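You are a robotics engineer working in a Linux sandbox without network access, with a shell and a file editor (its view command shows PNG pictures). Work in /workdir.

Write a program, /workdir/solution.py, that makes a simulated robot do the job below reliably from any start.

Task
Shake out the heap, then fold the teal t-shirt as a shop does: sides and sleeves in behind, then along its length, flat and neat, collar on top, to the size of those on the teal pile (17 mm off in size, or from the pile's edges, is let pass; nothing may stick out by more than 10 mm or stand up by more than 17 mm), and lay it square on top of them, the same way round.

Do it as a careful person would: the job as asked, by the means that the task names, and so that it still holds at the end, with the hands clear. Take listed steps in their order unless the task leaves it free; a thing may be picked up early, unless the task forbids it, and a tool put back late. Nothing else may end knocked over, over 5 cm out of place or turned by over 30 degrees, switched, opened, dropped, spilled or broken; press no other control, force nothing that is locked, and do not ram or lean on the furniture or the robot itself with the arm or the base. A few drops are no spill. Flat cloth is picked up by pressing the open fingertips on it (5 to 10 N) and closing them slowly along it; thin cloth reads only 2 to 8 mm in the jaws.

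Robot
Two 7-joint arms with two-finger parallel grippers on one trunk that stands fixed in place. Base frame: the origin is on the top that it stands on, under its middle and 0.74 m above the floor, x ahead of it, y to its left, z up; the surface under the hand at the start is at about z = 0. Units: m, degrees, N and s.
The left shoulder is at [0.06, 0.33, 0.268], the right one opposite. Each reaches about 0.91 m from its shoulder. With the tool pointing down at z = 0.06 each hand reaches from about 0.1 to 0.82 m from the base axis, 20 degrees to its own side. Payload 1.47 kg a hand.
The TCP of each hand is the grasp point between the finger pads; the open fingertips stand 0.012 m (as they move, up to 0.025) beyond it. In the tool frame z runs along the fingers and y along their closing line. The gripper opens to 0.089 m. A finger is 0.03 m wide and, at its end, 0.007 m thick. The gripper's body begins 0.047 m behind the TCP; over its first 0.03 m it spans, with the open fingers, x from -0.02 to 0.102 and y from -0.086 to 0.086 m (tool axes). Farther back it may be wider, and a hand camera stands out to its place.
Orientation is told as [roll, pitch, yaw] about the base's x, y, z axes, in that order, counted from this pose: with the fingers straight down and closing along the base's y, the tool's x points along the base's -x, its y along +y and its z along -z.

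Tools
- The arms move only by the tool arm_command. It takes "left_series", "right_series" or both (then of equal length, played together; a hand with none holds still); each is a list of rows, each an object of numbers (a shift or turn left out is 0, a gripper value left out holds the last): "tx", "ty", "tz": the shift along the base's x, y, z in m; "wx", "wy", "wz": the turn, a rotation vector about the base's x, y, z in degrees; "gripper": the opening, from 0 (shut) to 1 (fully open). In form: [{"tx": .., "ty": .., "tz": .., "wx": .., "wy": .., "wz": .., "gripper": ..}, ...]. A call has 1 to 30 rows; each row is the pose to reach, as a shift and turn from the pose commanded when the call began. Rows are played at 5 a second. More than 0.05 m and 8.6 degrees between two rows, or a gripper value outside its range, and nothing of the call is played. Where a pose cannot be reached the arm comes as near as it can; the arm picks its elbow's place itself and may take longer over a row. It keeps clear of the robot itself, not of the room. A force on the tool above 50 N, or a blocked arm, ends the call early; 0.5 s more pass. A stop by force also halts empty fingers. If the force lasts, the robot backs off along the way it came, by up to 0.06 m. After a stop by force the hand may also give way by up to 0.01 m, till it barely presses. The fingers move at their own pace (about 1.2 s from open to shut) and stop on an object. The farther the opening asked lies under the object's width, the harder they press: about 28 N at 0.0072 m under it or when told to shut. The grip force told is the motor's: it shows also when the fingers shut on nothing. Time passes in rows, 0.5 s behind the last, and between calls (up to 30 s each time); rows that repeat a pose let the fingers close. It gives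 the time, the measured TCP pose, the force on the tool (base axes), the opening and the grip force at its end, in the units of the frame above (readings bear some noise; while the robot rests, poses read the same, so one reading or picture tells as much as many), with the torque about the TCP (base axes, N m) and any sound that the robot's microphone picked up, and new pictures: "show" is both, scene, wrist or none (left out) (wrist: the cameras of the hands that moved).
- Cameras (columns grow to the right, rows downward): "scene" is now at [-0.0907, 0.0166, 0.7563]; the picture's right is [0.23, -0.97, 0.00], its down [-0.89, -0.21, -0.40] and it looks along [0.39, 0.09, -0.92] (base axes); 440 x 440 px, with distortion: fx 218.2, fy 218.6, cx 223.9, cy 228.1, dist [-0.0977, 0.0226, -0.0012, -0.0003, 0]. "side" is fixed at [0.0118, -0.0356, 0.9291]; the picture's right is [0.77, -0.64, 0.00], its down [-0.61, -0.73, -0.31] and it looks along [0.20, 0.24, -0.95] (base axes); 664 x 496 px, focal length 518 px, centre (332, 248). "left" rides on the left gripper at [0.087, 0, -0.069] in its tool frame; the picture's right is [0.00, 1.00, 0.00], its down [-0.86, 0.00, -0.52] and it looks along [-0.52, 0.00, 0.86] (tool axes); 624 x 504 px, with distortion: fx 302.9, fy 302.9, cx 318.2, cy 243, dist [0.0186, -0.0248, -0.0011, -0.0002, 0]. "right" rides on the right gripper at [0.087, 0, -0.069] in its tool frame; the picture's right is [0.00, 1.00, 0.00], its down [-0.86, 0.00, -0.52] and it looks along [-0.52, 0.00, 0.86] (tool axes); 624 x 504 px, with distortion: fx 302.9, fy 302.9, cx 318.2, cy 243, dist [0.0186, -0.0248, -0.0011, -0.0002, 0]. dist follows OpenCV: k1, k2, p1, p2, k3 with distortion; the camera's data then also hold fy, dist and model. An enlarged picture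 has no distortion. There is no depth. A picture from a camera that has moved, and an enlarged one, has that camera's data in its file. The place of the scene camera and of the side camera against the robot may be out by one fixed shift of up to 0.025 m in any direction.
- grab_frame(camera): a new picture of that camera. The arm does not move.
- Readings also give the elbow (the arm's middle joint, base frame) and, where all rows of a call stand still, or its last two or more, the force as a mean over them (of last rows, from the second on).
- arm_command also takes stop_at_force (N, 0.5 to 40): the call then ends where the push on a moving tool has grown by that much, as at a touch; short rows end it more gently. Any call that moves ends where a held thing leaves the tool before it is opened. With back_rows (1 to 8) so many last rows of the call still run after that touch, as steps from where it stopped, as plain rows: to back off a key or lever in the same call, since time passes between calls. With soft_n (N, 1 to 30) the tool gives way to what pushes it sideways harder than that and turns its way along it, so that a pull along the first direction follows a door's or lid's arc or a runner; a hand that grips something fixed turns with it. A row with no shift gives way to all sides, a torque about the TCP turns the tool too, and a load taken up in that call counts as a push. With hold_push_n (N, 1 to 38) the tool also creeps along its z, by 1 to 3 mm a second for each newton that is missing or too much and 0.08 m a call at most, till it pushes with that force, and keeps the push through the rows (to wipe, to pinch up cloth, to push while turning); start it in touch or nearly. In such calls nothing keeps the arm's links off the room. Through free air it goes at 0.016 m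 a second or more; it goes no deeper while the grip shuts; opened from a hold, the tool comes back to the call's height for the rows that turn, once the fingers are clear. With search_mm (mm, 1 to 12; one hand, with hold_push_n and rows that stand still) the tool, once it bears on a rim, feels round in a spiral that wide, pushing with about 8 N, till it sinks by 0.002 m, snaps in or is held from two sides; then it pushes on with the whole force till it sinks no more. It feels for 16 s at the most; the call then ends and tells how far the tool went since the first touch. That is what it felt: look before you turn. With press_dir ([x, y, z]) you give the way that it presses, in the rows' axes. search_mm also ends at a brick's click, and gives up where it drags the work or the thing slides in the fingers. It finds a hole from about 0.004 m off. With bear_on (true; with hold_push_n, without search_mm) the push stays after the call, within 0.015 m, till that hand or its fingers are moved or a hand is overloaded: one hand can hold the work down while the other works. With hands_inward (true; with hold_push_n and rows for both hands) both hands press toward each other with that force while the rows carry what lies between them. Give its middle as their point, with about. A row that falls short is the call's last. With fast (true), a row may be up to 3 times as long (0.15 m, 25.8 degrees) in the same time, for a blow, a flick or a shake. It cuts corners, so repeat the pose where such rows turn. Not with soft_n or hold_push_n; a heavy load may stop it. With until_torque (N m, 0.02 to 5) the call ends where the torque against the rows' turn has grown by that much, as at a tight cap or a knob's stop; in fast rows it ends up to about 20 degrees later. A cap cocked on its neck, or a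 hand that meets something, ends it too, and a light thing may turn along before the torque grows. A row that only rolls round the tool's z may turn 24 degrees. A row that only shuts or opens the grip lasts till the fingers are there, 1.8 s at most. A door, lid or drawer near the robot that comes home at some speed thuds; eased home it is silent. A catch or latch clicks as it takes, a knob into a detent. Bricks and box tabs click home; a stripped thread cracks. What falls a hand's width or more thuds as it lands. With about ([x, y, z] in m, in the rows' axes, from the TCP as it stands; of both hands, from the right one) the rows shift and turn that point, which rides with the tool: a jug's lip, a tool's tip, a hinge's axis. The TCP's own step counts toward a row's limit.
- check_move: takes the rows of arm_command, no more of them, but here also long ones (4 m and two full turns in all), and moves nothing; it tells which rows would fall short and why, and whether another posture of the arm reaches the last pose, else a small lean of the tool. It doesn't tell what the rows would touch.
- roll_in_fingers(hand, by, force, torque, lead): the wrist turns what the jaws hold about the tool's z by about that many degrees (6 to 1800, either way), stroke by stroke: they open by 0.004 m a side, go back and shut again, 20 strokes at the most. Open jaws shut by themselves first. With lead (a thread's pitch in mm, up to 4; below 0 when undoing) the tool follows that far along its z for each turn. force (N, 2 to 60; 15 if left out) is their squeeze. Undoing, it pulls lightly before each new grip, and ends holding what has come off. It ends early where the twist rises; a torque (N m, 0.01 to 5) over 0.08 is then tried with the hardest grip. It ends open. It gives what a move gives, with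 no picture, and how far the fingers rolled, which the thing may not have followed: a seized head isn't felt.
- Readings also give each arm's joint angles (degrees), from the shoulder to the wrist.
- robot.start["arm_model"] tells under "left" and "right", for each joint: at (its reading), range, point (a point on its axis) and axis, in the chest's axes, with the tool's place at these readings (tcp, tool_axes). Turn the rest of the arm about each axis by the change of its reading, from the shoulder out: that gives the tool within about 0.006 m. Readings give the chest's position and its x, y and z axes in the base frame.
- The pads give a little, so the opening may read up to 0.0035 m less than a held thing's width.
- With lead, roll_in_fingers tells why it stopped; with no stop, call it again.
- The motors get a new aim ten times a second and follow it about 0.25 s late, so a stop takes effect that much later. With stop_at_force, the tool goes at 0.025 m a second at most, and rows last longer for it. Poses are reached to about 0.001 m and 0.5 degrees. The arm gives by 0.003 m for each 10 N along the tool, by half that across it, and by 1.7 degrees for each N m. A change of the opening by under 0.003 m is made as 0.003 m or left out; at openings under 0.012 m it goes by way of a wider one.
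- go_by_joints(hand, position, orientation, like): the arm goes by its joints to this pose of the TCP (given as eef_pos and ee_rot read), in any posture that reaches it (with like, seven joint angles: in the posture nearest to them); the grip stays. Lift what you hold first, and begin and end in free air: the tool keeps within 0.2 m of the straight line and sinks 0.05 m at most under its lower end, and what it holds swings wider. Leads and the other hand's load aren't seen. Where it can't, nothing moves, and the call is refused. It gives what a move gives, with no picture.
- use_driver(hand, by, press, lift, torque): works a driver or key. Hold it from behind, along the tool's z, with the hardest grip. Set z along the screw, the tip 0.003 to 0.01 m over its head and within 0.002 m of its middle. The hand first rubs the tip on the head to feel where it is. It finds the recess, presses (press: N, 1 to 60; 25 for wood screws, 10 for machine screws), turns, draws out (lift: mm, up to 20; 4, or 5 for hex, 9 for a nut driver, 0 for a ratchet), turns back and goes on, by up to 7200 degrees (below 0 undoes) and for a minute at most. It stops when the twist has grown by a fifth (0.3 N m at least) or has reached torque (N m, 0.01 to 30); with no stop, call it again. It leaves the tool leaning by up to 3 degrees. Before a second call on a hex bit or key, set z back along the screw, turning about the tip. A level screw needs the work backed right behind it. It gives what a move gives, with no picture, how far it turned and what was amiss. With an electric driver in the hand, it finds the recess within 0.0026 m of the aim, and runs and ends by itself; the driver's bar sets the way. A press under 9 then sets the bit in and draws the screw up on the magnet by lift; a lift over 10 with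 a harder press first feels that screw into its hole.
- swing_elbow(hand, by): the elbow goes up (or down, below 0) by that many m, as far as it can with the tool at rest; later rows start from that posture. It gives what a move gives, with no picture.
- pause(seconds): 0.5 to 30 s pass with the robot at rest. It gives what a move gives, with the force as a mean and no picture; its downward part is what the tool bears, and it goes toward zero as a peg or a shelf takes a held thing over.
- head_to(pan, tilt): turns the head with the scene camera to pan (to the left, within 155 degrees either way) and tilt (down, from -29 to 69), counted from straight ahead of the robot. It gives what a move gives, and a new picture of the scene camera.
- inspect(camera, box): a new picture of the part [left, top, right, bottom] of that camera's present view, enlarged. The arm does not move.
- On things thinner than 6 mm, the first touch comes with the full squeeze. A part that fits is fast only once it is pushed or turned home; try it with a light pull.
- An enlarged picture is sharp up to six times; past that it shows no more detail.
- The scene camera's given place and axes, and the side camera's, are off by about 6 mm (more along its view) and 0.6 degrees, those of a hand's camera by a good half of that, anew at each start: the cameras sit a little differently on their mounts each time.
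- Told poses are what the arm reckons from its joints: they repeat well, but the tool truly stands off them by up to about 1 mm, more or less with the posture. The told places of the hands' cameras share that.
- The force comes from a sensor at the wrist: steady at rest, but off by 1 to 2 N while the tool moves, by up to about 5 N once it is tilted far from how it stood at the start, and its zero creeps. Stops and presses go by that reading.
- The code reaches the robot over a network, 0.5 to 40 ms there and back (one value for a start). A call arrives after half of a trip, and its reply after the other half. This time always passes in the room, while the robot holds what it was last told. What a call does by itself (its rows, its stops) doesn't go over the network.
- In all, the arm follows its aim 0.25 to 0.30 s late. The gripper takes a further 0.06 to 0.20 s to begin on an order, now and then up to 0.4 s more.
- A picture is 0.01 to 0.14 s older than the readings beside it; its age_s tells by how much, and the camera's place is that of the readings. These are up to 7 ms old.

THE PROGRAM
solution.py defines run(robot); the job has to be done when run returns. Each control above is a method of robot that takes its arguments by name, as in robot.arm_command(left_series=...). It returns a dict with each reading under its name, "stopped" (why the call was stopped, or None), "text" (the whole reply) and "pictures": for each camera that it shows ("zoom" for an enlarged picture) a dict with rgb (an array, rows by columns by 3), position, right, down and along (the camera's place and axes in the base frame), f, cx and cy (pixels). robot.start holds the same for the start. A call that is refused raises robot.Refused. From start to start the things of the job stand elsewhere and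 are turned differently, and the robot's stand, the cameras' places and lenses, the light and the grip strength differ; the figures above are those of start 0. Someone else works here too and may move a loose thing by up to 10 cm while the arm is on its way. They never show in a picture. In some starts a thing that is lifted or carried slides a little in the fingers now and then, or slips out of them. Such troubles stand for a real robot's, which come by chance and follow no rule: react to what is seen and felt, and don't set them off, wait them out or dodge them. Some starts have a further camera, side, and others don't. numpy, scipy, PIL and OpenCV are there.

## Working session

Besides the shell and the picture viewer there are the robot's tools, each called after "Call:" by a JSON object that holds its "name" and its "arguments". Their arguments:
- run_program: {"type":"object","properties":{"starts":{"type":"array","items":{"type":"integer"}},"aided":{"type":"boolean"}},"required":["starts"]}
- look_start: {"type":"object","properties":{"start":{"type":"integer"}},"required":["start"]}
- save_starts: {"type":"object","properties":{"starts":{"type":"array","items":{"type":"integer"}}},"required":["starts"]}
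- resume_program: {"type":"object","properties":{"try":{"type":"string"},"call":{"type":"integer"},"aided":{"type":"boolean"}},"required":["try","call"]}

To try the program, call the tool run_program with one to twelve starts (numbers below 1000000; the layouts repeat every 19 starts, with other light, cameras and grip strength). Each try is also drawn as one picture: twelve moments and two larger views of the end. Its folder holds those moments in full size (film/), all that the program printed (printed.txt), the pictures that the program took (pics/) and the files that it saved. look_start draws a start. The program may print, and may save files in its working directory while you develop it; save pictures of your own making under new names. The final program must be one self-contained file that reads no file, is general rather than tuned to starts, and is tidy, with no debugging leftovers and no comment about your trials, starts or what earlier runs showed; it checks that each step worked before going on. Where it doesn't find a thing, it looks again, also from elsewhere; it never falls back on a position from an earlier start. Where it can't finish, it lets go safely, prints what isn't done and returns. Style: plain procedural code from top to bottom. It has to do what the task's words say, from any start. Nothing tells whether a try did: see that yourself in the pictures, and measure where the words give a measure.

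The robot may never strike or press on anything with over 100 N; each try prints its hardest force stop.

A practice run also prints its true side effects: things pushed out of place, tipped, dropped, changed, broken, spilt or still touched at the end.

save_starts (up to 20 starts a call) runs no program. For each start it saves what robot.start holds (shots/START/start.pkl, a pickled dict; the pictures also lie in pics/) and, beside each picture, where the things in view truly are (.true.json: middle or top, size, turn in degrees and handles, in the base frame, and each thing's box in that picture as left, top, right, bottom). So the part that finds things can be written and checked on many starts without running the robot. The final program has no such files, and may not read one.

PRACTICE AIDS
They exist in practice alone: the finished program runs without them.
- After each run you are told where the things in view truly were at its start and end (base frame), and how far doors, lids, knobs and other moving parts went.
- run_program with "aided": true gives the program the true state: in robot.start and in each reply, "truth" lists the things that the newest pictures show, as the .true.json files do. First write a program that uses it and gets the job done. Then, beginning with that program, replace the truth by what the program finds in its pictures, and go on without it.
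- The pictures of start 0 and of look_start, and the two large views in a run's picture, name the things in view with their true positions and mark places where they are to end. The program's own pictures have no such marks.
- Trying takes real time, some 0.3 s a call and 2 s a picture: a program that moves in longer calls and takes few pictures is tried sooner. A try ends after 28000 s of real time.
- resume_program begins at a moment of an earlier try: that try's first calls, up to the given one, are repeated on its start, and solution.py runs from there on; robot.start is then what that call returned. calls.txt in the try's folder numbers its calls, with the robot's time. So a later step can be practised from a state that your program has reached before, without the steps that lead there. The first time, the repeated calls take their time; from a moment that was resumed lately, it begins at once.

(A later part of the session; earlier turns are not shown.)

```bash
cd /workdir && cat src/a_body.py
```

```text
import itertools

import cv2
import numpy as np
from scipy.spatial.transform import Rotation as Rot

HANDS = ('left', 'right')
OTHER = {'left': 'right', 'right': 'left'}
BASE = {'left': np.array([0.06, 0.33]), 'right': np.array([0.06, -0.33])}
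SHOULDER_Z = 0.268
DOWN = np.diag([-1.0, 1.0, -1.0])
FULL = 0.089
SHELF_Z, SHELF_DEPTH = 0.70, 0.24       # room left along the wall behind the table for what hangs on it
S = {}


# ---------------------------------------------------------------- geometry
# A "stance" of a hand is [x, y, z, cam, tilt_x, tilt_y]: the lowest edge of the shut fingertips, the
# direction of its camera side and the way and angle that its fingertips lean (degrees).

def unit(a):
    return np.stack([np.cos(np.radians(a)), np.sin(np.radians(a))], -1)


def angle(v):
    v = np.asarray(v)
    return np.degrees(np.arctan2(v[..., 1], v[..., 0]))


def wrap(a):
    return (a + 180.0) % 360.0 - 180.0


def norm(v):
    return np.linalg.norm(v, axis=-1)


def normed(v):
    return v / np.maximum(norm(v), 1e-9)[..., None]


def left_of(v):
    return np.stack([-v[..., 1], v[..., 0]], -1)


def dot(a, b):
    return np.sum(a * b, -1)


def middle(o):
    return (o.max(0) + o.min(0)) / 2


def ring(centre, radius):
    return centre + radius * unit(np.arange(0.0, 360.0, 30.0))


def stance(h, xy, z, cam=None, tilt=(0.0, 0.0)):
    az = angle(np.asarray(xy)[:2] - BASE[h])
    return np.array([xy[0], xy[1], z, az if cam is None else az + wrap(cam - az), tilt[0], tilt[1]])


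def raised(V, dz):
    return V + np.array([0, 0, dz, 0, 0, 0])


def tip_offset(R):
    edge = np.clip(6 * R[..., 2, :2], -1, 1) * [0.015, 0.007]
    return 0.0245 * R[..., 2] - edge[..., :1] * R[..., 0] - edge[..., 1:] * R[..., 1]


def tool_pose(V):
    """TCP place and tool axes of stances."""
    V = np.asarray(V, float)
    flat = V.reshape(-1, 6)
    zero = np.zeros(len(flat))
    swing = Rot.from_rotvec(np.stack([flat[:, 5], -flat[:, 4], zero], 1), degrees=True)
    twist = Rot.from_rotvec(np.stack([zero, zero, flat[:, 3] + 180], 1), degrees=True)
    R = ((swing * twist).as_matrix() @ DOWN).reshape(V.shape[:-1] + (3, 3))
    return V[..., :3] - tip_offset(R), R


def steadied(V):
    """A path of stances, shifted so that the spot of the fingertips that bears first keeps to it while their lean changes."""
    across = tool_pose(V)[1][..., 0]
    edge = 0.015 * np.clip(6 * across[..., 2:], -1, 1)
    return np.concatenate([V[..., :2] - (edge - edge[..., :1, :]) * across[..., :2], V[..., 2:]], -1)


def stance_of(h, p, R):
    tilt = normed(R[:2, 2]) * np.degrees(np.arccos(np.clip(-R[2, 2], -1, 1)))
    swing = Rot.from_rotvec([tilt[1], -tilt[0], 0], degrees=True).as_matrix()
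    tips = p + tip_offset(R)
    return stance(h, tips, tips[2], angle((swing.T @ R)[:, 0]), tilt)


# ---------------------------------------------------------------- room for the arms
HAND_BALLS = np.array([[0, 0, 0], [0, 0.035, -0.06], [0, -0.035, -0.06], [0.085, 0, -0.08],
                       [0, 0, -0.11], [0, 0, -0.175], [0, 0, -0.24]])
RADII = np.array([0.02, 0.035, 0.035, 0.032, 0.048, 0.045, 0.05,
                  0.06, 0.05, 0.05, 0.06, 0.08, 0.07, 0.07, 0.09, 0.07, 0.065])
SPACING = RADII[:, None] + RADII
SPACING[5:9, 12:] += 0.022       # the robot keeps a wrist farther from the other arm's shoulder than the balls do
SPACING = np.maximum(SPACING, SPACING.T)
ELBOW_BULGE = np.where(np.arange(len(RADII)) > 8, 0.02, 0.0)


def limbs(h, V):
    """Balls that cover the arm with its elbow on top, and how far (m) its joints stay from their limits."""
    p, R = tool_pose(V)
    z = R[..., 2]
    shoulder = np.r_[BASE[h], SHOULDER_Z]
    flange = p - 0.247 * z
    fore = normed((flange - shoulder) * [1, 1, 0]) + [0, 0, 0.3]
    for _ in range(6):
        side = normed(fore - dot(fore, z)[..., None] * z)
        wrist = flange - 0.076 * side
        out = normed((wrist - shoulder) * [1, 1, 0])
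        W = dot(wrist - shoulder, out) + 1j * (wrist[..., 2] - SHOULDER_Z)
        D = np.abs(W)
        E = 0.2977 * W / D * np.exp(1j * np.arccos(np.clip((D * D - 0.0347) / (0.5954 * D), -1, 1)))
        f = (W - E) / np.abs(W - E) * np.exp(-0.2225j)
        fore = f.real[..., None] * out + f.imag[..., None] * [0, 0, 1]
    arm = np.stack([W, W - 0.09 * f, W - 0.18 * f, W - 0.27 * f, E, 0.68 * E, 0.36 * E, 0 * E, 0 * E - 0.11j, 0 * E - 0.21j], -1)
    arm = shoulder + arm.real[..., None] * out[..., None, :] + arm.imag[..., None] * [0, 0, 1]
    hand = p[..., None, :] + np.einsum('...ij,kj->...ki', R, HAND_BALLS)
    bend = np.degrees(np.arccos(np.clip(dot(fore, z), -1, 1)))
    roll = np.degrees(np.arccos(np.clip(dot(side, R[..., 0]), -1, 1)))
    up = normed([0, 0, 1] - fore[..., 2:] * fore)
    twist = np.degrees(np.arccos(np.clip(-dot(normed(z - dot(z, fore)[..., None] * fore), up), -1, 1)))
    joints = np.minimum.reduce([0.645 - D, (D - 0.175) / 1.5, (W.real - 0.07) / 2, (bend - 8) / 400, (160 - roll) / 800, (95 - twist) / 600])
    return np.concatenate([hand, arm], -2), joints


def room_around(P):
    """Least room (m) that an arm's balls leave to the walls, the shelf, the mast and the arm itself."""
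    gaps = np.hypot(P[..., 0] - np.clip(P[..., 0], -0.08, np.where(P[..., 2] < 0.2, 0.05, 0.0)), P[..., 1]) - 0.035
    for normal, offset, wall in S['edges']:
        if wall:
            a = offset + 0.01 - P[..., :2] @ normal
            shelf = np.hypot(np.maximum(a - SHELF_DEPTH, 0), np.maximum(SHELF_Z - P[..., 2], 0))
            gaps = np.minimum(gaps, np.minimum(a - ELBOW_BULGE, shelf) if wall == 'back' else a)
    gaps[..., 1:7] = np.minimum(gaps[..., 1:7], P[..., 1:7, 2] + 0.02)
    own = norm(P[..., :7, None, :] - P[..., None, 14:, :]) - RADII[:7, None] - RADII[14:]
    return np.minimum((gaps - RADII)[..., :12].min(-1), own.min((-1, -2)) + 0.015)


def slack(h, V):
    """Least room (m) that stances leave, to the joints' limits and around the arm."""
    P, joints = limbs(h, V)
    return np.minimum(room_around(P), joints)


def apart(L, R):
    """Least distance between the two arms, from their balls."""
    L, R = L.astype(np.float32), R.astype(np.float32)
    d2 = dot(L, L)[..., :, None] + dot(R, R)[..., None, :] - 2 * L @ np.swapaxes(R, -1, -2)
    return (np.sqrt(np.maximum(d2, 0)) - SPACING).min((-1, -2))


def resting(h):
    out = unit(30.0 if h == 'left' else -3.0)
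    return stance(h, BASE[h] + 0.36 * out, 0.2, tilt=5 * out)


def slack_alone(h, V):
    """Least room (m) that stances leave while the other arm rests."""
    P, joints = limbs(h, V)
    return np.minimum.reduce([room_around(P), joints, apart(P, limbs(OTHER[h], resting(OTHER[h]))[0])])


ENOUGH = 0.025
HOVER = 0.06
NO_SPINS = (0.0,), (0.0,)
# Leans of a hand about its closing line, at the beginning and the end of a path.
ANY_LEAN = [(a, b) for a in range(-40, 51, 10) for b in range(-40, 51, 10) if abs(a - b) <= 50]
STEADY_LEAN = [(a, a) for a in range(-40, 41, 5)]
SLOW_LEAN = [(a, a + b) for a in range(-40, 41, 5) for b in (0, 15, -15, 30, -30) if abs(a + b) <= 50]


def with_hover(V):
    return np.concatenate([V, raised(V[..., [0, -1], :], HOVER)], -2)


def postures(h, way, keep, spins=(0.0,), leans=ANY_LEAN):
    """The best ways for a hand to follow a path of stances, leaning about its closing line, either side forward, turned by one of the spins."""
    az = angle(way[:, :2] - BASE[h])
    spin, flip, a, b = np.array([(s, f, a, b) for s in spins for f in (0.0, 180.0) for a, b in leans if a == b or len(way) > 1]).T
    V = np.tile(way, (len(spin), 1, 1))
    V[..., 3] += (az[0] + wrap(way[0, 3] + spin + flip - az[0]) - way[0, 3])[:, None]
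    V[..., 4:] += np.linspace(a, b, len(way)).T[..., None] * unit(V[..., 3])
    V = steadied(V)
    costs = (np.abs(a) + np.abs(b) + (1 if leans is ANY_LEAN else 4) * np.abs(a - b) + 2 * np.abs(spin)) * 6e-5 + np.abs(V[..., 3] - az).max(1) * 2e-5
    costs += 0.03 * max(norm(way[:, :2] - BASE[h]).max() - 0.45, 0)
    room = np.minimum(slack(h, with_hover(V)).min(1), ENOUGH)
    order = np.argsort(costs - room)
    rank = np.where(flip[order] > 0, np.cumsum(flip[order] > 0), np.cumsum(flip[order] == 0))
    best = order[rank <= keep]
    return V[best], room[best], costs[best]


def share_out(ways, keep=40, spins=NO_SPINS, orders=(HANDS, HANDS[::-1]), leans=ANY_LEAN):
    """Gives one or two paths to the hands. Returns the room that this leaves and each hand's stances, in the paths' order."""
    found = []
    for order in orders:
        sets = {h: postures(h, way, keep, spin, leans) for h, way, spin in zip(order, ways, spins)}
        if len(ways) == 1:
            V, room, cost = sets[order[0]]
            room = np.minimum(room, slack_alone(order[0], with_hover(V)).min(1))
            k = np.argmax(room - cost)
            found.append((room[k] - cost[k], room[k], {order[0]: V[k]}))
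            continue
        (VL, room_l, cost_l), (VR, room_r, cost_r) = sets['left'], sets['right']
        room = np.minimum(room_l[:, None], room_r)
        if room.max() > -0.03:
            L, R = limbs('left', with_hover(VL))[0], limbs('right', with_hover(VR))[0]
            room = np.minimum(room, apart(L[:, None], R[None]).min(-1))
        else:
            room = room - 0.2
        score = room - cost_l[:, None] - cost_r
        i, j = np.unravel_index(score.argmax(), score.shape)
        found.append((score[i, j], room[i, j], {h: VL[i] if h == 'left' else VR[j] for h in order}))
    return max(found, key=lambda f: f[0])[1:]


def room_along(legs):
    """Least room that both arms have on straight ways through these legs."""
    ways = {h: np.concatenate([np.linspace(a[h], b[h], 6) for a, b in zip(legs, legs[1:])]) for h in HANDS}
    return min(min(slack(h, ways[h]).min() for h in HANDS), apart(*(limbs(h, ways[h])[0] for h in HANDS)).min())
```

```bash
cd /workdir && cat src/b_motion.py
```

```text
# ---------------------------------------------------------------- moving
class Halt(Exception):
    """A move or a grasp did not come off; the step may be tried again."""


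class Slip(Halt):
    """The cloth left a hand on the way; holds the legs that were still to go."""

    def __str__(self):
        return 'the cloth left a hand'


class Spoilt(Exception):
    """The shirt does not lie as a step needs it; it has to be shaken out anew."""


def measured(h):
    r = S['last']
    return np.array(r[h + '_eef_pos']), Rot.from_euler('xyz', r[h + '_ee_rot'], degrees=True).as_matrix() @ DOWN


def take_reading(reply, hands=()):
    """Keeps a reply; the named hands are from now on taken to be aimed where they stand."""
    S['last'] = reply
    for h in hands:
        S['aim'][h] = stance_of(h, *measured(h))
    return reply


def force(h):
    return np.array(S['last'][h + '_wrist_force'])


def opening(h):
    return S['last'][h + '_finger_gap']


def forward(h, q):
    """TCP place, tool axes and the joints' points and axes at these joint angles."""
    model = S['model'][h]
    turns = Rot.from_rotvec(normed(np.array(model['axis'])) * np.subtract(q, model['at'])[:, None], degrees=True).as_matrix()
    R, t, points, axes = np.eye(3), np.array(S['chest']), [], []
    for a, p, turn in zip(model['axis'], model['point'], turns):
        points.append(R @ p + t)
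        axes.append(R @ a)
        t, R = t + R @ (p - turn @ p), R @ turn
    return R @ np.array(model['tcp']) + t, R @ np.array(model['tool_axes']).T, np.array(points), np.array(axes)


def joint_step(h, q, p, R, free=slice(None)):
    """The least change of the free joints that takes the tool toward a pose."""
    t, Q, points, axes = forward(h, q)
    miss = np.r_[p - t, 0.3 * Rot.from_matrix(R @ Q.T).as_rotvec()]
    J = np.r_[np.cross(axes, t - points).T, 0.3 * axes.T][:, free]
    change = np.degrees(J.T @ np.linalg.solve(J @ J.T + 2e-5 * np.eye(6), miss))
    return change * min(1.0, 20.0 / max(np.abs(change).max(), 1e-9))


def upright_posture(h, V):
    """Joint angles for a stance, with the elbow on top."""
    p, R = tool_pose(V)
    sign = -1.0 if h == 'left' else 1.0
    az = angle((p - 0.2 * R[:, 2])[:2] - BASE[h])
    q = np.array([sign * az, 10.0, 0.0, 110.0, 0.0, 60.0, sign * wrap(az - V[3])])
    free = [0, 1, 3, 4, 5, 6]
    for _ in range(40):
        q[free] += joint_step(h, q, p, R, free)
    return wrap(q)


def jump(robot, h, V):
    """Goes by joints to a stance, in the posture with the elbow on top."""
    p, R = tool_pose(V)
    rpy = Rot.from_matrix(R @ DOWN.T).as_euler('xyz', degrees=True)
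    reply = take_reading(robot.go_by_joints(hand=h, position=p.tolist(), orientation=rpy.tolist(), like=upright_posture(h, V).tolist()))
    remark(reply)  #dbg
    S['aim'][h] = V
    if reply['stopped']:
        take_reading(reply, [h])
        raise Halt('an arm was stopped')


def centre_elbow(robot, h):
    """Brings an elbow back on top: by the joints where the hand may sway as much as that takes, else by a swing."""
    V = S['aim'][h]
    sway = max(min(0.25 * V[2], slack(h, V)), 0.003) if opening(h) > 0.012 else 0.004
    for swung in (False, True):
        halfway = (np.array(S['last'][h + '_joint angles']) + upright_posture(h, V)) / 2
        if V[2] > 0.04 and norm(forward(h, halfway)[0] - tool_pose(V)[0]) < sway:
            try:
                return jump(robot, h, V)
            except robot.Refused as why:  #dbg
                log('      refused', why)  #dbg
            except robot.Refused:
                pass
        if not swung:
            take_reading(robot.swing_elbow(hand=h, by=0.15))


def foreseen(h, way):
    """The balls that cover an arm as it follows stances, with the elbow on top and as it drifts from its present posture, and how far it drifts."""
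    q, limits = np.array(S['last'][h + '_joint angles']), np.transpose(S['model'][h]['range'])
    way = np.vstack([S['aim'][h], way])
    on_top = limbs(h, way)[0]
    P, drift = on_top.copy(), np.zeros(len(way))
    for k, V in enumerate(way):
        for pose in zip(*tool_pose(np.linspace(way[max(k - 1, 0)], V, 4)[1:])):
            q = np.clip(q + joint_step(h, q, *pose), *limits)
        _, _, points, axes = forward(h, q)
        fore = axes[4] * np.sign(axes[4] @ (points[4] - points[3]))
        P[k, 7:11] = points[4] - np.outer([0, 0.09, 0.18, 0.27], fore)
        P[k, 11:14] = points[1] + np.outer([1, 0.68, 0.36], points[3] - points[1])
        drift[k] = norm(P[k, 11] - on_top[k, 11]) + 0.004 * max(abs(q[2]) - 50, 0)
    return on_top, P, drift


def mind_elbows(robot, rows):
    """Brings elbows back on top that are about to drift too near to something. Returns how many rows can then be played."""
    count = len(next(iter(rows.values())))
    centred = []
    while True:
        balls = {h: foreseen(h, rows.get(h, np.zeros((0, 6)))) for h in HANDS}
        safe, rooms = {}, []
        for h in HANDS:
            drift = balls[h][2]
            planned, room = (np.minimum(room_around(P), apart(P, balls[OTHER[h]][1])) for P in balls[h][:2])
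            S['drift'][h] = drift[0] if h in centred else min(S['drift'][h], drift[0])
            bad = drift > S['drift'][h] + np.where(room < np.minimum(planned - 0.008, 0.02), 0.012, 0.11 if h in rows else 1.0)
            safe[h] = min(int(np.argmax(np.r_[bad[1:], True])), count) if len(bad) > 1 else count
            rooms += [room] * (h in rows)
            if h in centred or safe[h] < 2 and safe[h] < count: log('      elbow', h, S['last']['time'], np.round(drift[:3], 3), np.round(room[:3], 3), np.round(S['last'][h + '_joint angles'][:3]))  #dbg
        due = [h for h in HANDS if safe[h] < min(2, count) and h not in centred]
        if not due:
            size = min(max(min(safe.values()), 2), count)
            if min(room[1:size + 1].min() for room in rooms) < 0.002: log('      tight', S['last']['time'], [np.round(room[[0, room[:size + 1].argmin()]], 3) for room in rooms])  #dbg
            if any(room[1:size + 1].min() < min(room[0] - 0.002, -0.018) for room in rooms):
                raise Halt('the way is not free')
            return size
        centre_elbow(robot, due[0])
        centred.append(due[0])


def play(robot, rows, gaps, **options):
    """Plays rows of stances (hand -> array) with their openings (hand -> list)."""
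    count, k = len(next(iter(rows.values()))), 0
    while k < count:
        size = 30 if 'fast' in options else mind_elbows(robot, {h: V[k:k + 30] for h, V in rows.items()})
        part = {h: V[k:k + size] for h, V in rows.items()}
        series = {}
        for h, V in part.items():
            p0, R0 = tool_pose(S['aim'][h])
            p, R = tool_pose(V)
            steps = np.c_[p - p0, Rot.from_matrix(R @ R0.T).as_rotvec(degrees=True)]
            series[h + '_series'] = [dict(zip(('tx', 'ty', 'tz', 'wx', 'wy', 'wz'), map(float, s))) for s in steps]
            for row, gap in zip(series[h + '_series'], gaps[h][k:]):
                if gap is not None:
                    row['gripper'] = min(float(gap) / FULL, 1.0)
        reply = take_reading(robot.arm_command(**series, **options))
        remark(reply)  #dbg
        if reply['stopped'] or 'out of reach' in reply['text']:
            take_reading(reply, rows)
            if 'left the tool' not in str(reply['stopped']):
                raise Halt('an arm was stopped')
            k += int(sum(norm(V[:, :3] - S['aim'][h][:3]) + np.abs(wrap(V[:, 3] - S['aim'][h][3])) / 200 for h, V in part.items()).argmin())
            for h, V in rows.items():
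                S['aim'][h][3] = V[k, 3] + wrap(S['aim'][h][3] - V[k, 3])
            raise Slip([dict({h: V[i] for h, V in rows.items()}, gap=next(iter(gaps.values()))[i]) for i in range(k, count)])
        for h, V in part.items():
            S['aim'][h] = np.array(V[-1])
        k += size


def glide(robot, *legs, step=0.045, turn=8.0, **options):
    """Goes through legs (hand -> stance). A leg may also give 'gap', its own 'step' and its least 'rows'."""
    hands = [h for h in HANDS if any(h in leg for leg in legs)]
    now = {h: S['aim'][h] for h in hands}
    rows, gaps = {h: [] for h in hands}, {h: [] for h in hands}
    for leg in legs:
        count = leg.get('rows', 1)
        for h in hands:
            p, R = tool_pose(np.linspace(now[h], leg.get(h, now[h]), 5))
            turned = np.degrees(Rot.from_matrix(R[1:] @ np.swapaxes(R[:-1], 1, 2)).magnitude())
            count = max(count, 4 * norm(np.diff(p, axis=0)).max() / leg.get('step', step), 4 * turned.max() / turn)
        count = int(np.ceil(count))
        for h in hands:
            rows[h] += list(np.linspace(now[h], leg.get(h, now[h]), count + 1)[1:])
            gaps[h] += [leg.get('gap') if h in leg else None] * count
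            now[h] = rows[h][-1]
    play(robot, {h: np.array(V) for h, V in rows.items()}, gaps, **options)


def past_slips(robot, *legs, **options):
    """Goes through legs, and goes on where the robot stops because cloth left a hand."""
    while legs:
        try:
            legs = glide(robot, *legs, **options)
        except Slip as slip:
            legs = slip.args[0][1:]


def grip(robot, hands, gap):
    take_reading(robot.arm_command(**{h + '_series': [{'gripper': gap / FULL}] for h in hands}))


def round_base(h, A, B, f):
    """Stances between two others, on a curve round the arm's base."""
    ends = []
    for V in (A, B):
        az, out = angle(V[:2] - BASE[h]), normed(V[:2] - BASE[h])
        ends.append([norm(V[:2] - BASE[h]), az, V[2], wrap(V[3] - az), V[4:] @ out, V[4:] @ left_of(out)])
    r, az, z, cam, ahead, aside = (np.array(ends[0]) + np.outer(f, np.subtract(ends[1], ends[0]))).T
    out = unit(az)
    V = np.c_[BASE[h] + r[:, None] * out, z, az + cam, ahead[:, None] * out + aside[:, None] * left_of(out)]
    V[:, 3] += A[3] - (ends[0][1] + ends[0][3])
    return V


def travel(robot, goals, gap=None):
    """Takes empty hands through free air to stances. The other hand, unless it is shut, makes way if it has to."""
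    start = dict(S['aim'])
    goals = {h: V for h, V in goals.items() if np.abs(V - start[h]).max() > 1e-6} or goals
    f = np.linspace(0, 1, 7)[1:]
    rest = {h: resting(h) for h in HANDS}
    plans = []
    for aside in ({}, rest) if len(goals) == 1 else ({},):
        end = {**start, **aside, **goals}
        lifted = {h: raised(V, max(HOVER - V[2], 0)) if end[h] is not V else V for h, V in start.items()}
        plans.append([lifted, end])
        for h in HANDS:
            o = OTHER[h]
            plans.append([lifted, {h: end[h], o: lifted[o]}, end])
            plans.append([lifted, {h: rest[h], o: end[o]}, end])
            plans.append([lifted, {h: rest[h], o: lifted[o]}, {h: rest[h], o: end[o]}, end])
    shut = [h for h in HANDS if h not in goals and opening(h) < 0.012]
    best = None
    for plan in [plan for plan in plans if all(leg[h] is start[h] for leg in plan for h in shut)]:
        ways = {h: np.concatenate([round_base(h, a[h], b[h], f) for a, b in zip(plan, plan[1:])]) for h in HANDS}
        between = apart(*(limbs(h, ways[h])[0] for h in HANDS))
        room = np.minimum.reduce([slack(h, ways[h]) for h in HANDS] + [between])
        length = np.maximum(*(norm(np.diff(ways[h][:, :3], axis=0)) for h in HANDS)).sum()
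        score = min(room.min(), ENOUGH) + 0.3 * min(room[-1], ENOUGH) + 0.1 * min(between[1:-2].min(), 0.08) - 0.005 * length - 0.001 * len(plan)
        if best is None or score > best[0]:
            best = score, plan, ways, room.min()
    _, plan, ways, room = best
    if room < 0.005: log('   travel room', round(room, 3), len(plan))  #dbg
    if room < min(room_along([start, start]), 0.0) - 0.01:
        raise Halt('there is no free way')
    moving = [h for h in HANDS if np.abs(ways[h] - start[h]).max() > 1e-6] or list(goals)
    marks = {h: np.vstack([plan[0][h], ways[h]])[::2] for h in moving}
    for h in moving:
        marks[h][:, 3] = np.unwrap(marks[h][:, 3], period=360)
    legs = [dict({h: marks[h][i] for h in moving}, gap=gap if i else None) for i in range(len(marks[moving[0]]))]
    glide(robot, *legs[all(plan[0][h][2] == start[h][2] for h in moving):], step=0.049, turn=8.4)
    for h in moving:
        V = S['aim'][h]
        S['aim'][h] = stance(h, V, V[2], V[3], V[4:])


def through(marks, spacing=0.04):
    """Places along the straight lines through some marks."""
    marks = np.array(marks, float)
    return np.vstack([marks[0]] + [np.linspace(a, b, int(norm(b - a) / spacing) + 2)[1:] for a, b in zip(marks, marks[1:])])


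def free_way(h, points, cam=None):
    """Stances at these places that lean toward or away from the arm's base as little and as evenly as leaves it room."""
    leans = np.arange(-40, 71, 2.0)
    V = np.array([[stance(h, p, p[2], cam)] * len(leans) for p in points])
    V[..., 4:] = leans[:, None] * normed(V[..., :2] - BASE[h])
    wrist = norm(limbs(h, V)[0][..., 7, :2] - BASE[h])
    costs = np.abs(leans) * 2e-4 + 2 * np.maximum(ENOUGH - slack(h, V), 0) + 0.6 * np.maximum(0.15 - wrist, 0)
    change = 3e-4 * np.maximum(np.abs(leans[:, None] - leans) - 6, 0) ** 2
    for k in range(1, len(V)):
        costs[k] += (costs[k - 1] + change).min(1)
    best = [costs[-1].argmin()]
    for k in range(len(V) - 2, -1, -1):
        best.insert(0, (costs[k] + change[best[0]]).argmin())
    return V[np.arange(len(V)), best]


CAMERA = np.array([0.087, 0, -0.069])
CAMERA_AXES = np.array([[0, 1, 0], [-0.856, 0, -0.517], [-0.517, 0, 0.856]])


def clear_of_fingers(u, v):
    """How far directions in a hand camera's view lie from its open fingers and from the picture's borders."""
    u = np.abs(u)
    past = np.maximum.reduce([0.13 - v, np.minimum(0.68 - v, 0.32 - u), 0.7 * (u - 0.42 - v)])
    return np.minimum.reduce([past, 1.0 - u, v + 0.78])


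def viewpoint(points, height, hands=HANDS, sway=0.0):
    """A hand and a stance from which its camera, at a height, has a free view of these places, also when shifted sideways by sway."""
    rim = hull(points)
    rim = np.linspace(rim, np.roll(rim, 1, 0), 4)[1:].transpose(1, 0, 2).reshape(-1, 2)[::len(rim) // 12 + 1]
    target, half = middle(points), np.ptp(points, axis=0).mean() / 2
    lean, turn, aim = np.array(list(itertools.product(np.arange(-12.0, 46.0, 6.0), np.arange(-120.0, 121.0, 15.0), (-28, -23, -18, -13)))).T
    options = []
    for h in hands:
        cam = angle(target - BASE[h]) + turn
        ahead = np.tan(np.radians(lean + aim))
        V = np.c_[np.zeros((len(lean), 3)), cam, lean[:, None] * unit(cam)]
        p, R = tool_pose(V)
        eye = np.c_[target - (ahead * height)[:, None] * unit(cam), np.full(len(lean), height)]
        V[:, :3] = eye - R @ CAMERA - p
        rays = (np.c_[rim, np.zeros(len(rim))] - eye[:, None]) @ R @ CAMERA_AXES.T
        framed = clear_of_fingers(rays[..., 0] / rays[..., 2], rays[..., 1] / rays[..., 2]).min(1)
        balls = limbs(h, V)[0]
        down = np.clip(1 - balls[:, 12:, 2:] / height, 0, 1)
        sight = norm(balls[:, 12:, :2] - eye[:, None, :2] - down * (target - eye[:, None, :2])) - RADII[12:] - down[..., 0] * half
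        other = limbs(OTHER[h], resting(OTHER[h]) if len(hands) == 2 else S['aim'][OTHER[h]])[0]
        room = np.minimum.reduce([slack(h, V), norm(balls[:, 7, :2] - BASE[h]) - 0.13 - sway, apart(balls, other) - 0.01]) - 0.5 * sway
        effort = np.maximum(norm(V[:, :3] - S['aim'][h][:3]) / 0.25, np.abs(wrap(S['aim'][h][3] - angle(S['aim'][h][:2] - BASE[h])) - turn) / 42)
        score = (np.minimum(room, ENOUGH) + 0.3 * np.minimum(sight.min(1), 0) + 0.3 * np.minimum(framed - 0.05, 0)
                 - 0.02 * np.abs(ahead) - 3e-5 * np.abs(turn) - 0.002 * effort)
        options.append((score.max(), h, V[score.argmax()]))
    _, h, V = max(options, key=lambda option: option[0])
    return h, stance(h, V, V[2], V[3], V[4:])


# ---------------------------------------------------------------- taking and letting go of cloth
def press(robot, spots, push, tolerance=1.7):
    """Comes down from above on stances and corrects their height till each hand bears with this force."""
    zero = {h: force(h)[2] for h in spots}
    aim = dict(spots)
    glide(robot, {h: raised(V, 0.014) for h, V in aim.items()}, dict(aim, rows=2))
    for _ in range(4):
        felt = {h: force(h)[2] - zero[h] for h in spots}
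        log('   press', {h[0]: (round(float(felt[h]), 1), round(float(aim[h][2]), 4)) for h in spots})  #dbg
        if all(abs(f - push) < tolerance for f in felt.values()):
            break
        aim = {h: raised(aim[h], np.clip((f - push) * 0.00055, -0.004, 0.006) - (0.001 if f < 0.7 else 0)) for h, f in felt.items()}
        glide(robot, dict(aim, rows=2))


def pinch(robot, spots, inward, gap, push=7.0, least=0.0014):
    """Presses the open fingertips on the cloth at stances and shuts them; a hand that misses tries farther inward."""
    travel(robot, {h: raised(V, HOVER) for h, V in spots.items()}, gap)
    S['seen'] = None
    for _ in range(3):
        press(robot, spots, push)
        grip(robot, spots, 0.0)
        tell('pinched', list(spots))  #dbg
        spots = {h: V + np.r_[0.004 * inward[h], 0, 0, 0, 0] for h, V in spots.items() if opening(h) < least}
        if not spots:
            return
        gap, push = gap + 0.008, push + 1.0
        glide(robot, dict({h: raised(S['aim'][h], 0.006) for h in spots}, gap=0.012, rows=2),
              dict({h: raised(V, 0.03) for h, V in spots.items()}, gap=gap, rows=3))
    raise Halt('the fingers did not get hold of the cloth')
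```

```bash
cd /workdir && cat src/c_see.py; cat dev/fake.py | head -70
```

```text
# ---------------------------------------------------------------- pictures
def project(pic, P):
    d = np.asarray(P, float) - pic['position']
    z = d @ pic['along']
    x, y = d @ pic['right'] / np.maximum(z, 1e-3), d @ pic['down'] / np.maximum(z, 1e-3)
    r2 = x * x + y * y
    if pic.get('dist') is not None:
        k1, k2, p1, p2, k3 = pic['dist']
        s = 1 + k1 * r2 + k2 * r2 ** 2 + k3 * r2 ** 3
        x, y = x * s + 2 * p1 * x * y + p2 * (r2 + 2 * x * x), y * s + p1 * (r2 + 2 * y * y) + 2 * p2 * x * y
    uv = np.stack([pic['f'] * x + pic['cx'], pic.get('fy', pic['f']) * y + pic['cy']], -1)
    return np.where(((z < 0.01) | (r2 > 2.6))[..., None], -1e4, uv)


def grid(centre, half, cell):
    """Places on a square of the table, with x along the columns and y along the rows."""
    a = np.arange(-half, half + cell / 2, cell)
    return np.stack(np.meshgrid(centre[0] + a, centre[1] + a), -1)


def sample(pic, image, G, z=0.0):
    """What an image of this picture shows at places of a grid, at height z."""
    uv = project(pic, np.dstack([G, np.broadcast_to(z, G.shape[:2])])).astype(np.float32)
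    return cv2.remap(image.astype(np.float32), uv[..., 0], uv[..., 1], cv2.INTER_LINEAR)


def blur(image, sigma):
    return cv2.GaussianBlur(image.astype(np.float32), (0, 0), sigma)


def opened(mask, size):
    return cv2.morphologyEx(mask.astype(np.uint8), cv2.MORPH_OPEN, np.ones((size, size), np.uint8)) > 0


def grown(mask, size):
    return cv2.dilate(mask.astype(np.uint8), np.ones((size, size), np.uint8)) > 0


def cells_from(mask):
    return cv2.distanceTransform((~mask).astype(np.uint8), cv2.DIST_L2, 5)


def tealness(pic):
    r, g, b = blur(pic['rgb'], 0.8).transpose(2, 0, 1)
    return (np.minimum(g, 1.25 * b) - r) / (g + r + 20)


def shading(pic, fine, coarse):
    light = np.log(pic['rgb'].mean(2) + 5)
    return blur(light, fine) - blur(light, coarse)


def past_fingers(pic):
    """The part of a hand camera's picture that its open fingers leave free."""
    v, u = np.indices(pic['rgb'].shape[:2])
    return clear_of_fingers((u - pic['cx']) / pic['f'], (v - pic['cy']) / pic['f']) > 0


def patches(mask, G, least=0.004):
    """Outlines of the patches in a mask that cover at least that area, the largest first."""
    cell = G[0, 1, 0] - G[0, 0, 0]
    found = cv2.findContours(mask.astype(np.uint8), cv2.RETR_EXTERNAL, cv2.CHAIN_APPROX_NONE)[0]
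    found = sorted((c for c in found if cv2.contourArea(c) * cell ** 2 >= least), key=cv2.contourArea, reverse=True)
    return [G[c[:, 0, 1], c[:, 0, 0]] for c in found]


def filled(o, G):
    cells = np.round((o - G[0, 0]) / (G[0, 1, 0] - G[0, 0, 0])).astype(np.int32)
    return cv2.fillPoly(np.zeros(G.shape[:2], np.uint8), [cells], 1) > 0


def pieces(o, G):
    """The parts of an outline that hang together by narrow necks only."""
    inside = filled(o, G)
    return [patches(inside & (cells_from(filled(core, G)) < 21), G)[0] for core in patches(cells_from(~inside) > 16, G)]


def hull(o):
    return cv2.convexHull(o.astype(np.float32))[:, 0]


def area(o):
    return cv2.contourArea(o.astype(np.float32))


def depth_in(o, p):
    return cv2.pointPolygonTest(o.astype(np.float32), (float(p[0]), float(p[1])), True)


def extent(o, p, u, half=0.008):
    """How far an outline reaches from p along u, within a narrow lane."""
    lane = np.abs((o - p) @ left_of(u)) < half
    if not lane.any():
        raise Spoilt('the cloth does not lie as it should')
    far = (o[lane] - p) @ u
    return float(np.median(far[far > far.max() - 0.02]))


def straightest(points, guess, span, both=True, cell=0.001):
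    """The direction near a guess along which the points (and, with both, across which) line up best."""
    def sharpness(a):
        bins = [np.bincount(((c - c.min()) / cell).astype(int) + 8, minlength=1) for c in (points @ unit(a + 90), points @ unit(a))]
        return sum(np.sum(np.convolve(b, np.hanning(11)) ** 2) for b in bins[:1 + both])
    return max(guess + np.arange(-span, span + 0.1, 0.5), key=sharpness)


def heights(pics, G, low, high):
    """Height of the surface over a grid, from two pictures of a hand camera."""
    grains = [shading(pic, 0.8, 3) for pic in pics]
    levels = np.arange(low, high, 0.0015)
    scores = []
    for z in levels:
        a, b = (sample(pic, grain, G, z) for pic, grain in zip(pics, grains))
        scores.append(blur(a * b, 5) / np.sqrt(blur(a * a, 5) * blur(b * b, 5) + 1e-12))
    return cv2.medianBlur(levels[np.argmax(scores, 0)].astype(np.float32), 5)


MOUNT_SHIFTS = np.array(list(itertools.product(range(-9, 10), range(-7, 8), range(-12, 18)))) / 1000


def note_mount(h, pic):
    """Scores the shifts of a hand camera on its mount by how well they fit the edges of the open fingers in a picture."""
    p, R = measured(h)
    k = np.linspace(0, 1, 12)[:, None]
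    edges = np.vstack([[-0.011, 0, 0.012] + k * [0.022, 0, 0], [0.015, 0, 0.006] - k * [0, 0, 0.028]])
    rim = np.vstack([edges + [0, side * opening(h) / 2, 0] for side in (1, -1)])
    light = blur(np.log(pic['rgb'].mean(2) + 10), 1.0)
    slope = np.clip(np.roll(light, -2, 1) - np.roll(light, 2, 1), -0.5, 0.5)
    uv = project(pic, p + (rim - MOUNT_SHIFTS[:, None]) @ R.T).astype(np.float32)
    S['fit'][h] += (cv2.remap(slope, uv[..., 0], uv[..., 1], cv2.INTER_LINEAR) * -np.sign(rim[:, 1])).mean(1)
    weights = np.maximum(S['fit'][h] - 0.9 * S['fit'][h].max(), 0) + 1e-12
    S['mount'][h] = weights @ MOUNT_SHIFTS / weights.sum()
    log('   mount', h, np.round(S['mount'][h] * 1000, 1), round(S['fit'][h].max(), 2)) if S['fit'][h].max() < 1.2 else 0  #dbg


# ---------------------------------------------------------------- the table
ROOM = grid([0.4, 0.2], 0.95, 0.01)


def past_robot(pic):
    """The part of a picture that the arms and the mast leave free."""
    chains = [(np.array([[0, 0, 0], [-0.02, 0, 0.68]]), 0.045)]
    for h in HANDS:
        tcp, _, joints, _ = forward(h, S['last'][h + '_joint angles'])
        chains.append((np.vstack([np.r_[BASE[h], 0], joints[1:], tcp]), 0.095))
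    free = np.ones(pic['rgb'].shape[:2], np.uint8)
    for chain, radius in chains:
        for p in np.linspace(chain[:-1], chain[1:], 12).reshape(-1, 3):
            u, v = project(pic, p)
            depth = (p - pic['position']) @ pic['along']
            if u > -1e3 and depth > 0.3:
                cv2.circle(free, (int(u), int(v)), int(pic['f'] * radius / depth), 0, -1)
    return free > 0


def top_view(pic, usable):
    """A picture laid on the table's plane: what it sees, its warmth, its greenness and its teal."""
    r, g, b = np.log(blur(pic['rgb'], 1.0) + 3).transpose(2, 0, 1)
    return dict(seen=sample(pic, usable, ROOM) > 0.99, warm=sample(pic, r - b, ROOM),
                green=sample(pic, blur(g - 0.6 * r - 0.4 * b, 1.5), ROOM), teal=sample(pic, tealness(pic), ROOM) > 0.06)


def edge_lengths(view, normal):
    """For each offset along a normal, the length of line at which the table's colour gives way to another."""
    def at(name, k):
        return cv2.warpAffine(view[name].astype(np.float32), np.c_[np.eye(2), -k * normal], view[name].shape[::-1])
    usable = (at('plain', -1.5) > 0.99) & (at('plain', 1.5) > 0.99) & (at('warm', -1.5) > view['wood'] - 0.15)
    step = sum(np.clip((at(name, -1.5) - at(name, 1.5))[usable] / size, -1, 1) for name, size in (('warm', 0.2), ('green', 0.04)))
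    return np.bincount(np.round(ROOM[usable] @ normal / 0.01).astype(int) + 200, step, 400) * 0.005


def table_edges(head_views, hand_views, near):
    """The table's edges as (outward normal, offset, wall). A wall is the one at the table's 'back' or one at an 'end'."""
    views = []
    for view in head_views + hand_views:
        plain = view['seen'] & ~grown(view['teal'], 5)
        close = plain & (norm(ROOM - near) < 0.45)
        if close.sum() > 200:
            wood = np.percentile(view['warm'][close], 70)
            views.append(dict(view, wood=wood, plain=plain & ~grown(view['warm'] > wood + 0.4, 5), rough=any(view is v for v in head_views)))
    def lengths(a, rough=True):
        return np.zeros(400) + sum(np.convolve(edge_lengths(v, unit(a)), [0.1, 0.25, 0.3, 0.25, 0.1] if v['rough'] else [1.0], 'same')
                                   for v in views if rough or not v['rough'])
    def strength(a, rough=True):
        return sum(lengths(a + turn, rough).max() ** 2 for turn in (0, 90, 180, 270))
    along = max(np.arange(0.0, 90.0, 2.0), key=strength)
    along = max(along + np.arange(-4.0, 4.1, 0.5), key=lambda a: strength(a, False) + 0.1 * strength(a))
    lines = []
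    for a in along + np.array([0, 90, 180, 270]):
        found = lengths(a)
        found[:int(max(p @ unit(a) for p in (near, *BASE.values())) / 0.01) + 208] = 0
        k = np.argmax(found * np.linspace(1.6, 0.4, 400))
        exact = lengths(a, False) * (np.abs(np.arange(400) - k) < 7)
        log('   fine', int(a), (k - 200) * 0.01, (exact.argmax() - 200) * 0.01, round(exact.max(), 2))  #dbg
        if found[k] > 0.04:
            lines.append((unit(a), ((exact.argmax() if exact.max() > 0.15 else k) - 200) * 0.01, found[k]))
    over = np.array([ROOM @ normal - offset for normal, offset, _ in lines])
    edges = []
    for i, (normal, offset, length) in enumerate(lines):
        beyond = (over[i] > 0.03) & (over[i] < 0.25) & (np.delete(over, i, 0) < -0.05).all(0)
        before = (over < -0.03).all(0) & (over[i] > -0.25)
        drops = [np.median(tone[before & v['plain']]) - tone[beyond & v['plain']]
                 for v in views if (before & v['plain']).any() for tone in [v['warm'] - 4.5 * v['green']]]
        greyer, all_greyer = np.percentile(np.concatenate(drops), [50, 20]) if sum(map(len, drops)) > 50 else (0.0, 0.0)
        log('   edge', int(angle(normal)), round(offset, 2), round(greyer, 2), round(length, 2))  #dbg
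        if greyer > 0.11 or length > 0.3:
            edges.append((normal, offset, bool(greyer > 0.11 and all_greyer > 0.04)))
    backs = [wall and any(not w and n @ normal < -0.9 and o + offset < 1.0 for n, o, w in edges) for normal, offset, wall in edges]
    return [(normal, offset, wall and ('back' if back or not any(backs) else 'end')) for (normal, offset, wall), back in zip(edges, backs)]


# ---------------------------------------------------------------- the shirt in a picture
def body_frame(o, e):
    """Middle of the hem, direction to the collar and the body's width, from an outline and a rough direction."""
    for _ in range(2):
        s = o @ e - np.percentile(o @ e, 5)
        sides = o[(s > 0.035) & (s < 0.19)]
        if len(sides) < 20:
            raise Spoilt('the shirt does not lie open')
        e = unit(straightest(sides, angle(e), 20, both=False))
    t = sides @ left_of(e)
    mid = (t.max() + t.min()) / 2
    low, high = np.median(t[t < mid]), np.median(t[t > mid])
    centre = (sides @ e).mean() * e + (low + high) / 2 * left_of(e)
    return centre - extent(o, centre, -e, 0.07) * e, e, high - low


def print_mask(teal, red, inside):
    return ~grown(~inside, 5) & (teal < 0.55 * np.median(teal[inside])) & (red > 1.2 * np.median(red[inside]))


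def printed(pic, o, z):
    """Outlines of the print within a piece of teal cloth, the largest first."""
    G = grid(middle(o), np.ptp(o, axis=0).max() / 2 + 0.01, 0.001)
    return patches(print_mask(sample(pic, tealness(pic), G, z), sample(pic, pic['rgb'][..., 0], G, z), filled(o, G)), G, 1e-5)


def print_pose(pic, o, z):
    """Middle of the printed disc and the direction across the wings in it, if they show."""
    marks = printed(pic, o, z)
    if not marks or not 0.004 < area(marks[0]) < 0.011:
        return None
    G = grid(middle(marks[0]), 0.09, 0.001)
    emblem = filled(marks[0], G)
    disc = cv2.morphologyEx(emblem.astype(np.uint8), cv2.MORPH_OPEN, cv2.getStructuringElement(cv2.MORPH_ELLIPSE, (51, 51))) > 0
    wings = G[emblem & ~grown(disc, 11)]
    if not disc.any() or len(wings) < 30:
        return None
    return G[disc].mean(0), np.linalg.svd(wings - wings.mean(0), full_matrices=False)[2][1]
"""Stand-in robot with a flat painted world: catches Python errors and shows the planned room for each step."""
import pickle, json, glob, numpy as np, os, sys, cv2, time
from scipy.spatial.transform import Rotation as Rot
sys.path.insert(0,'/workdir/dev'); import geo
DOWN=np.diag([-1.,1,-1]); CELL=0.002; O=np.array([-0.5,-0.7]); N=900
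W=np.stack(np.meshgrid(O[0]+CELL*np.arange(N),O[1]+CELL*np.arange(N)),-1)
def poly(P): return cv2.fillPoly(np.zeros((N,N),'u1'),[np.round((np.array(P)-O)/CELL).astype('i4')],1)>0
NOISE=cv2.GaussianBlur(np.random.RandomState(0).randn(N,N).astype('f4'),(0,0),0.8)*0.1+1
PILE=cv2.imread('/workdir/runs/017_start12/m02_rpile.png')[:,:321,::-1]
class Fake:
    class Refused(Exception): pass
    def __init__(s,k,g):
        s.g=g; s.start=pickle.load(open(f'/workdir/shots/{k}/start.pkl','rb')); s.r=dict(s.start); s.t=0; s.lines=[]; s.calls=0
        for f in glob.glob(f'/workdir/shots/{k}/pics/*.true.json'):
            d=json.load(open(f)); d=d if isinstance(d,list) else d['things']
            for t in d:
                if t['name']=='teal t-shirt': s.tee=t
                if t['name'].startswith('folded') and t['centre'][2]>.02: s.pile=t
        if not hasattr(s,'pile'): s.pile=dict(centre=[0.12,0.52],yaw=-100)
        a,b=np.array(s.tee['own_corners'])[2:,:2]; s.line(a,b,0.02); s.ontop=None
    def line(s,a,b,x=0):
        u=(b-a)/np.linalg.norm(b-a); d=np.array([-u[1],u[0]]); a=a-x*u; b=b+x*u; m=(a+b)/2
        s.mask=poly([a+.02*d,m+.08*d,b+.02*d,b-.02*d,m-.08*d,a-.02*d])
    def shirt(s,m,e,flap):
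        d=np.array([-e[1],e[0]])
        H=[(0,.16),(.26,.162),(.25,.215 if flap else .195),(.33,.25 if flap else .205)]+([] if flap else [(.387,.13),(.432,.05),(.415,0.01)])
        s.mask=poly([m+a*e+b*d for a,b in H]+[m+a*e-b*d for a,b in H[::-1]])
        s.lines=[(m+.228*e+k*.05*d,m+.287*e+k*.16*d) for k in(1,-1)] if flap else []
    def fold(s,p,q):
        u=(q-p)/np.linalg.norm(q-p); c=(p+q)/2; t=(W-c)@u
        M=((W-2*t[...,None]*u-O)/CELL).astype('f4')
        s.mask=(t>0)&(s.mask|(cv2.remap(s.mask.astype('u1'),M[...,0],M[...,1],cv2.INTER_NEAREST)>0))
    def rep(s):
        s.calls+=1; s.r=dict(s.r,time=round(s.t,1),text='',stopped=None)
        for h in('left','right'):
            V=s.g['stance_of'](h,*s.pose(h)); s.r[h+'_elbow']=s.g['limbs'](h,V)[0][11]
        return s.r
    def pose(s,h): return np.array(s.r[h+'_eef_pos']),Rot.from_euler('xyz',s.r[h+'_ee_rot'],degrees=True).as_matrix()@DOWN
    def arm_command(s,fast=False,**kw):
        s.r=dict(s.r); g=s.g; path={}
        for h in('left','right'):
            rows=kw.get(h+'_series'); p,R0=s.pose(h)
            if not rows: path[h]=g['stance_of'](h,p,R0)[None]; continue
            assert len(rows)<=30
            a=np.array([[r.get(k,0) for k in('tx','ty','tz','wx','wy','wz')] for r in rows]); b=np.vstack([np.zeros(6),a]); m=3 if fast else 1
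            assert np.linalg.norm(np.diff(b[:,:3],axis=0),axis=1).max()<=0.05*m,('step',np.linalg.norm(np.diff(b[:,:3],axis=0),axis=1).max())
            R=Rot.from_rotvec(b[:,3:],degrees=True); assert np.degrees((R[1:]*R[:-1].inv()).magnitude()).max()<=8.6*m,'turn'
            path[h]=np.array([g['stance_of'](h,p+a[i,:3],R[i+1].as_matrix()@R0) for i in range(len(a))])
            q=np.array(s.r[h+'_joint angles'])
            for i in range(len(a)):
                for _ in range(3): q=q+g['joint_step'](h,q,p+a[i,:3],R[i+1].as_matrix()@R0)
            s.r[h+'_joint angles']=list(q)
            s.r[h+'_eef_pos']=list(p+a[-1,:3])
            s.r[h+'_ee_rot']=list((R[-1]*Rot.from_euler('xyz',s.r[h+'_ee_rot'],degrees=True)).as_euler('xyz',degrees=True))
            for r in rows:
                if 'gripper' in r: s.r[h+'_finger_gap']=max(r['gripper']*.089,.0035 if s.ontop is None else .005)
            s.r[h+'_grasp_force']=28*(s.r[h+'_finger_gap']<.01)
            n=len(rows)
        room=[g['slack'](h,path[h]).min() for h in path]+[g['apart'](*(g['limbs'](h,path[h])[0] for h in path)).min()]
        if min(room)<0.003: g['log']('      ROOM',np.round(room,3),s.t,[f.name for f in __import__('traceback').extract_stack()[-7:-2]])
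        v=np.subtract(s.r['left_eef_pos'],s.r['right_eef_pos']); T=max(np.linalg.norm(v)-.45,0)*100*(s.r['left_finger_gap']<.01)*(s.r['right_finger_gap']<.01)
        for h,k in(('left',-1),('right',1)):
            s.r[h+'_wrist_force']=k*T*v/np.linalg.norm(v)+[0,0,max(0,(.032 if s.ontop and s.r[h+'_finger_gap']>.08 else .005)-path[h][-1,2])*1800]
        if s.r['left_finger_gap']<.01 or s.r['right_finger_gap']<.01: s.held={h:path[h][-1] for h in path if s.r[h+'_finger_gap']<.01}
        s.t+=n*.2+.5
        return s.rep()
    def go_by_joints(s,hand,position,orientation,like=None):
        s.r=dict(s.r); s.r[hand+'_eef_pos']=position; s.r[hand+'_ee_rot']=orientation; s.r[hand+'_joint angles']=like; s.t+=3; return s.rep()
    def swing_elbow(s,hand,by):
        s.r=dict(s.r); q=np.array(s.r[hand+'_joint angles']); q[2]*=0.25
```

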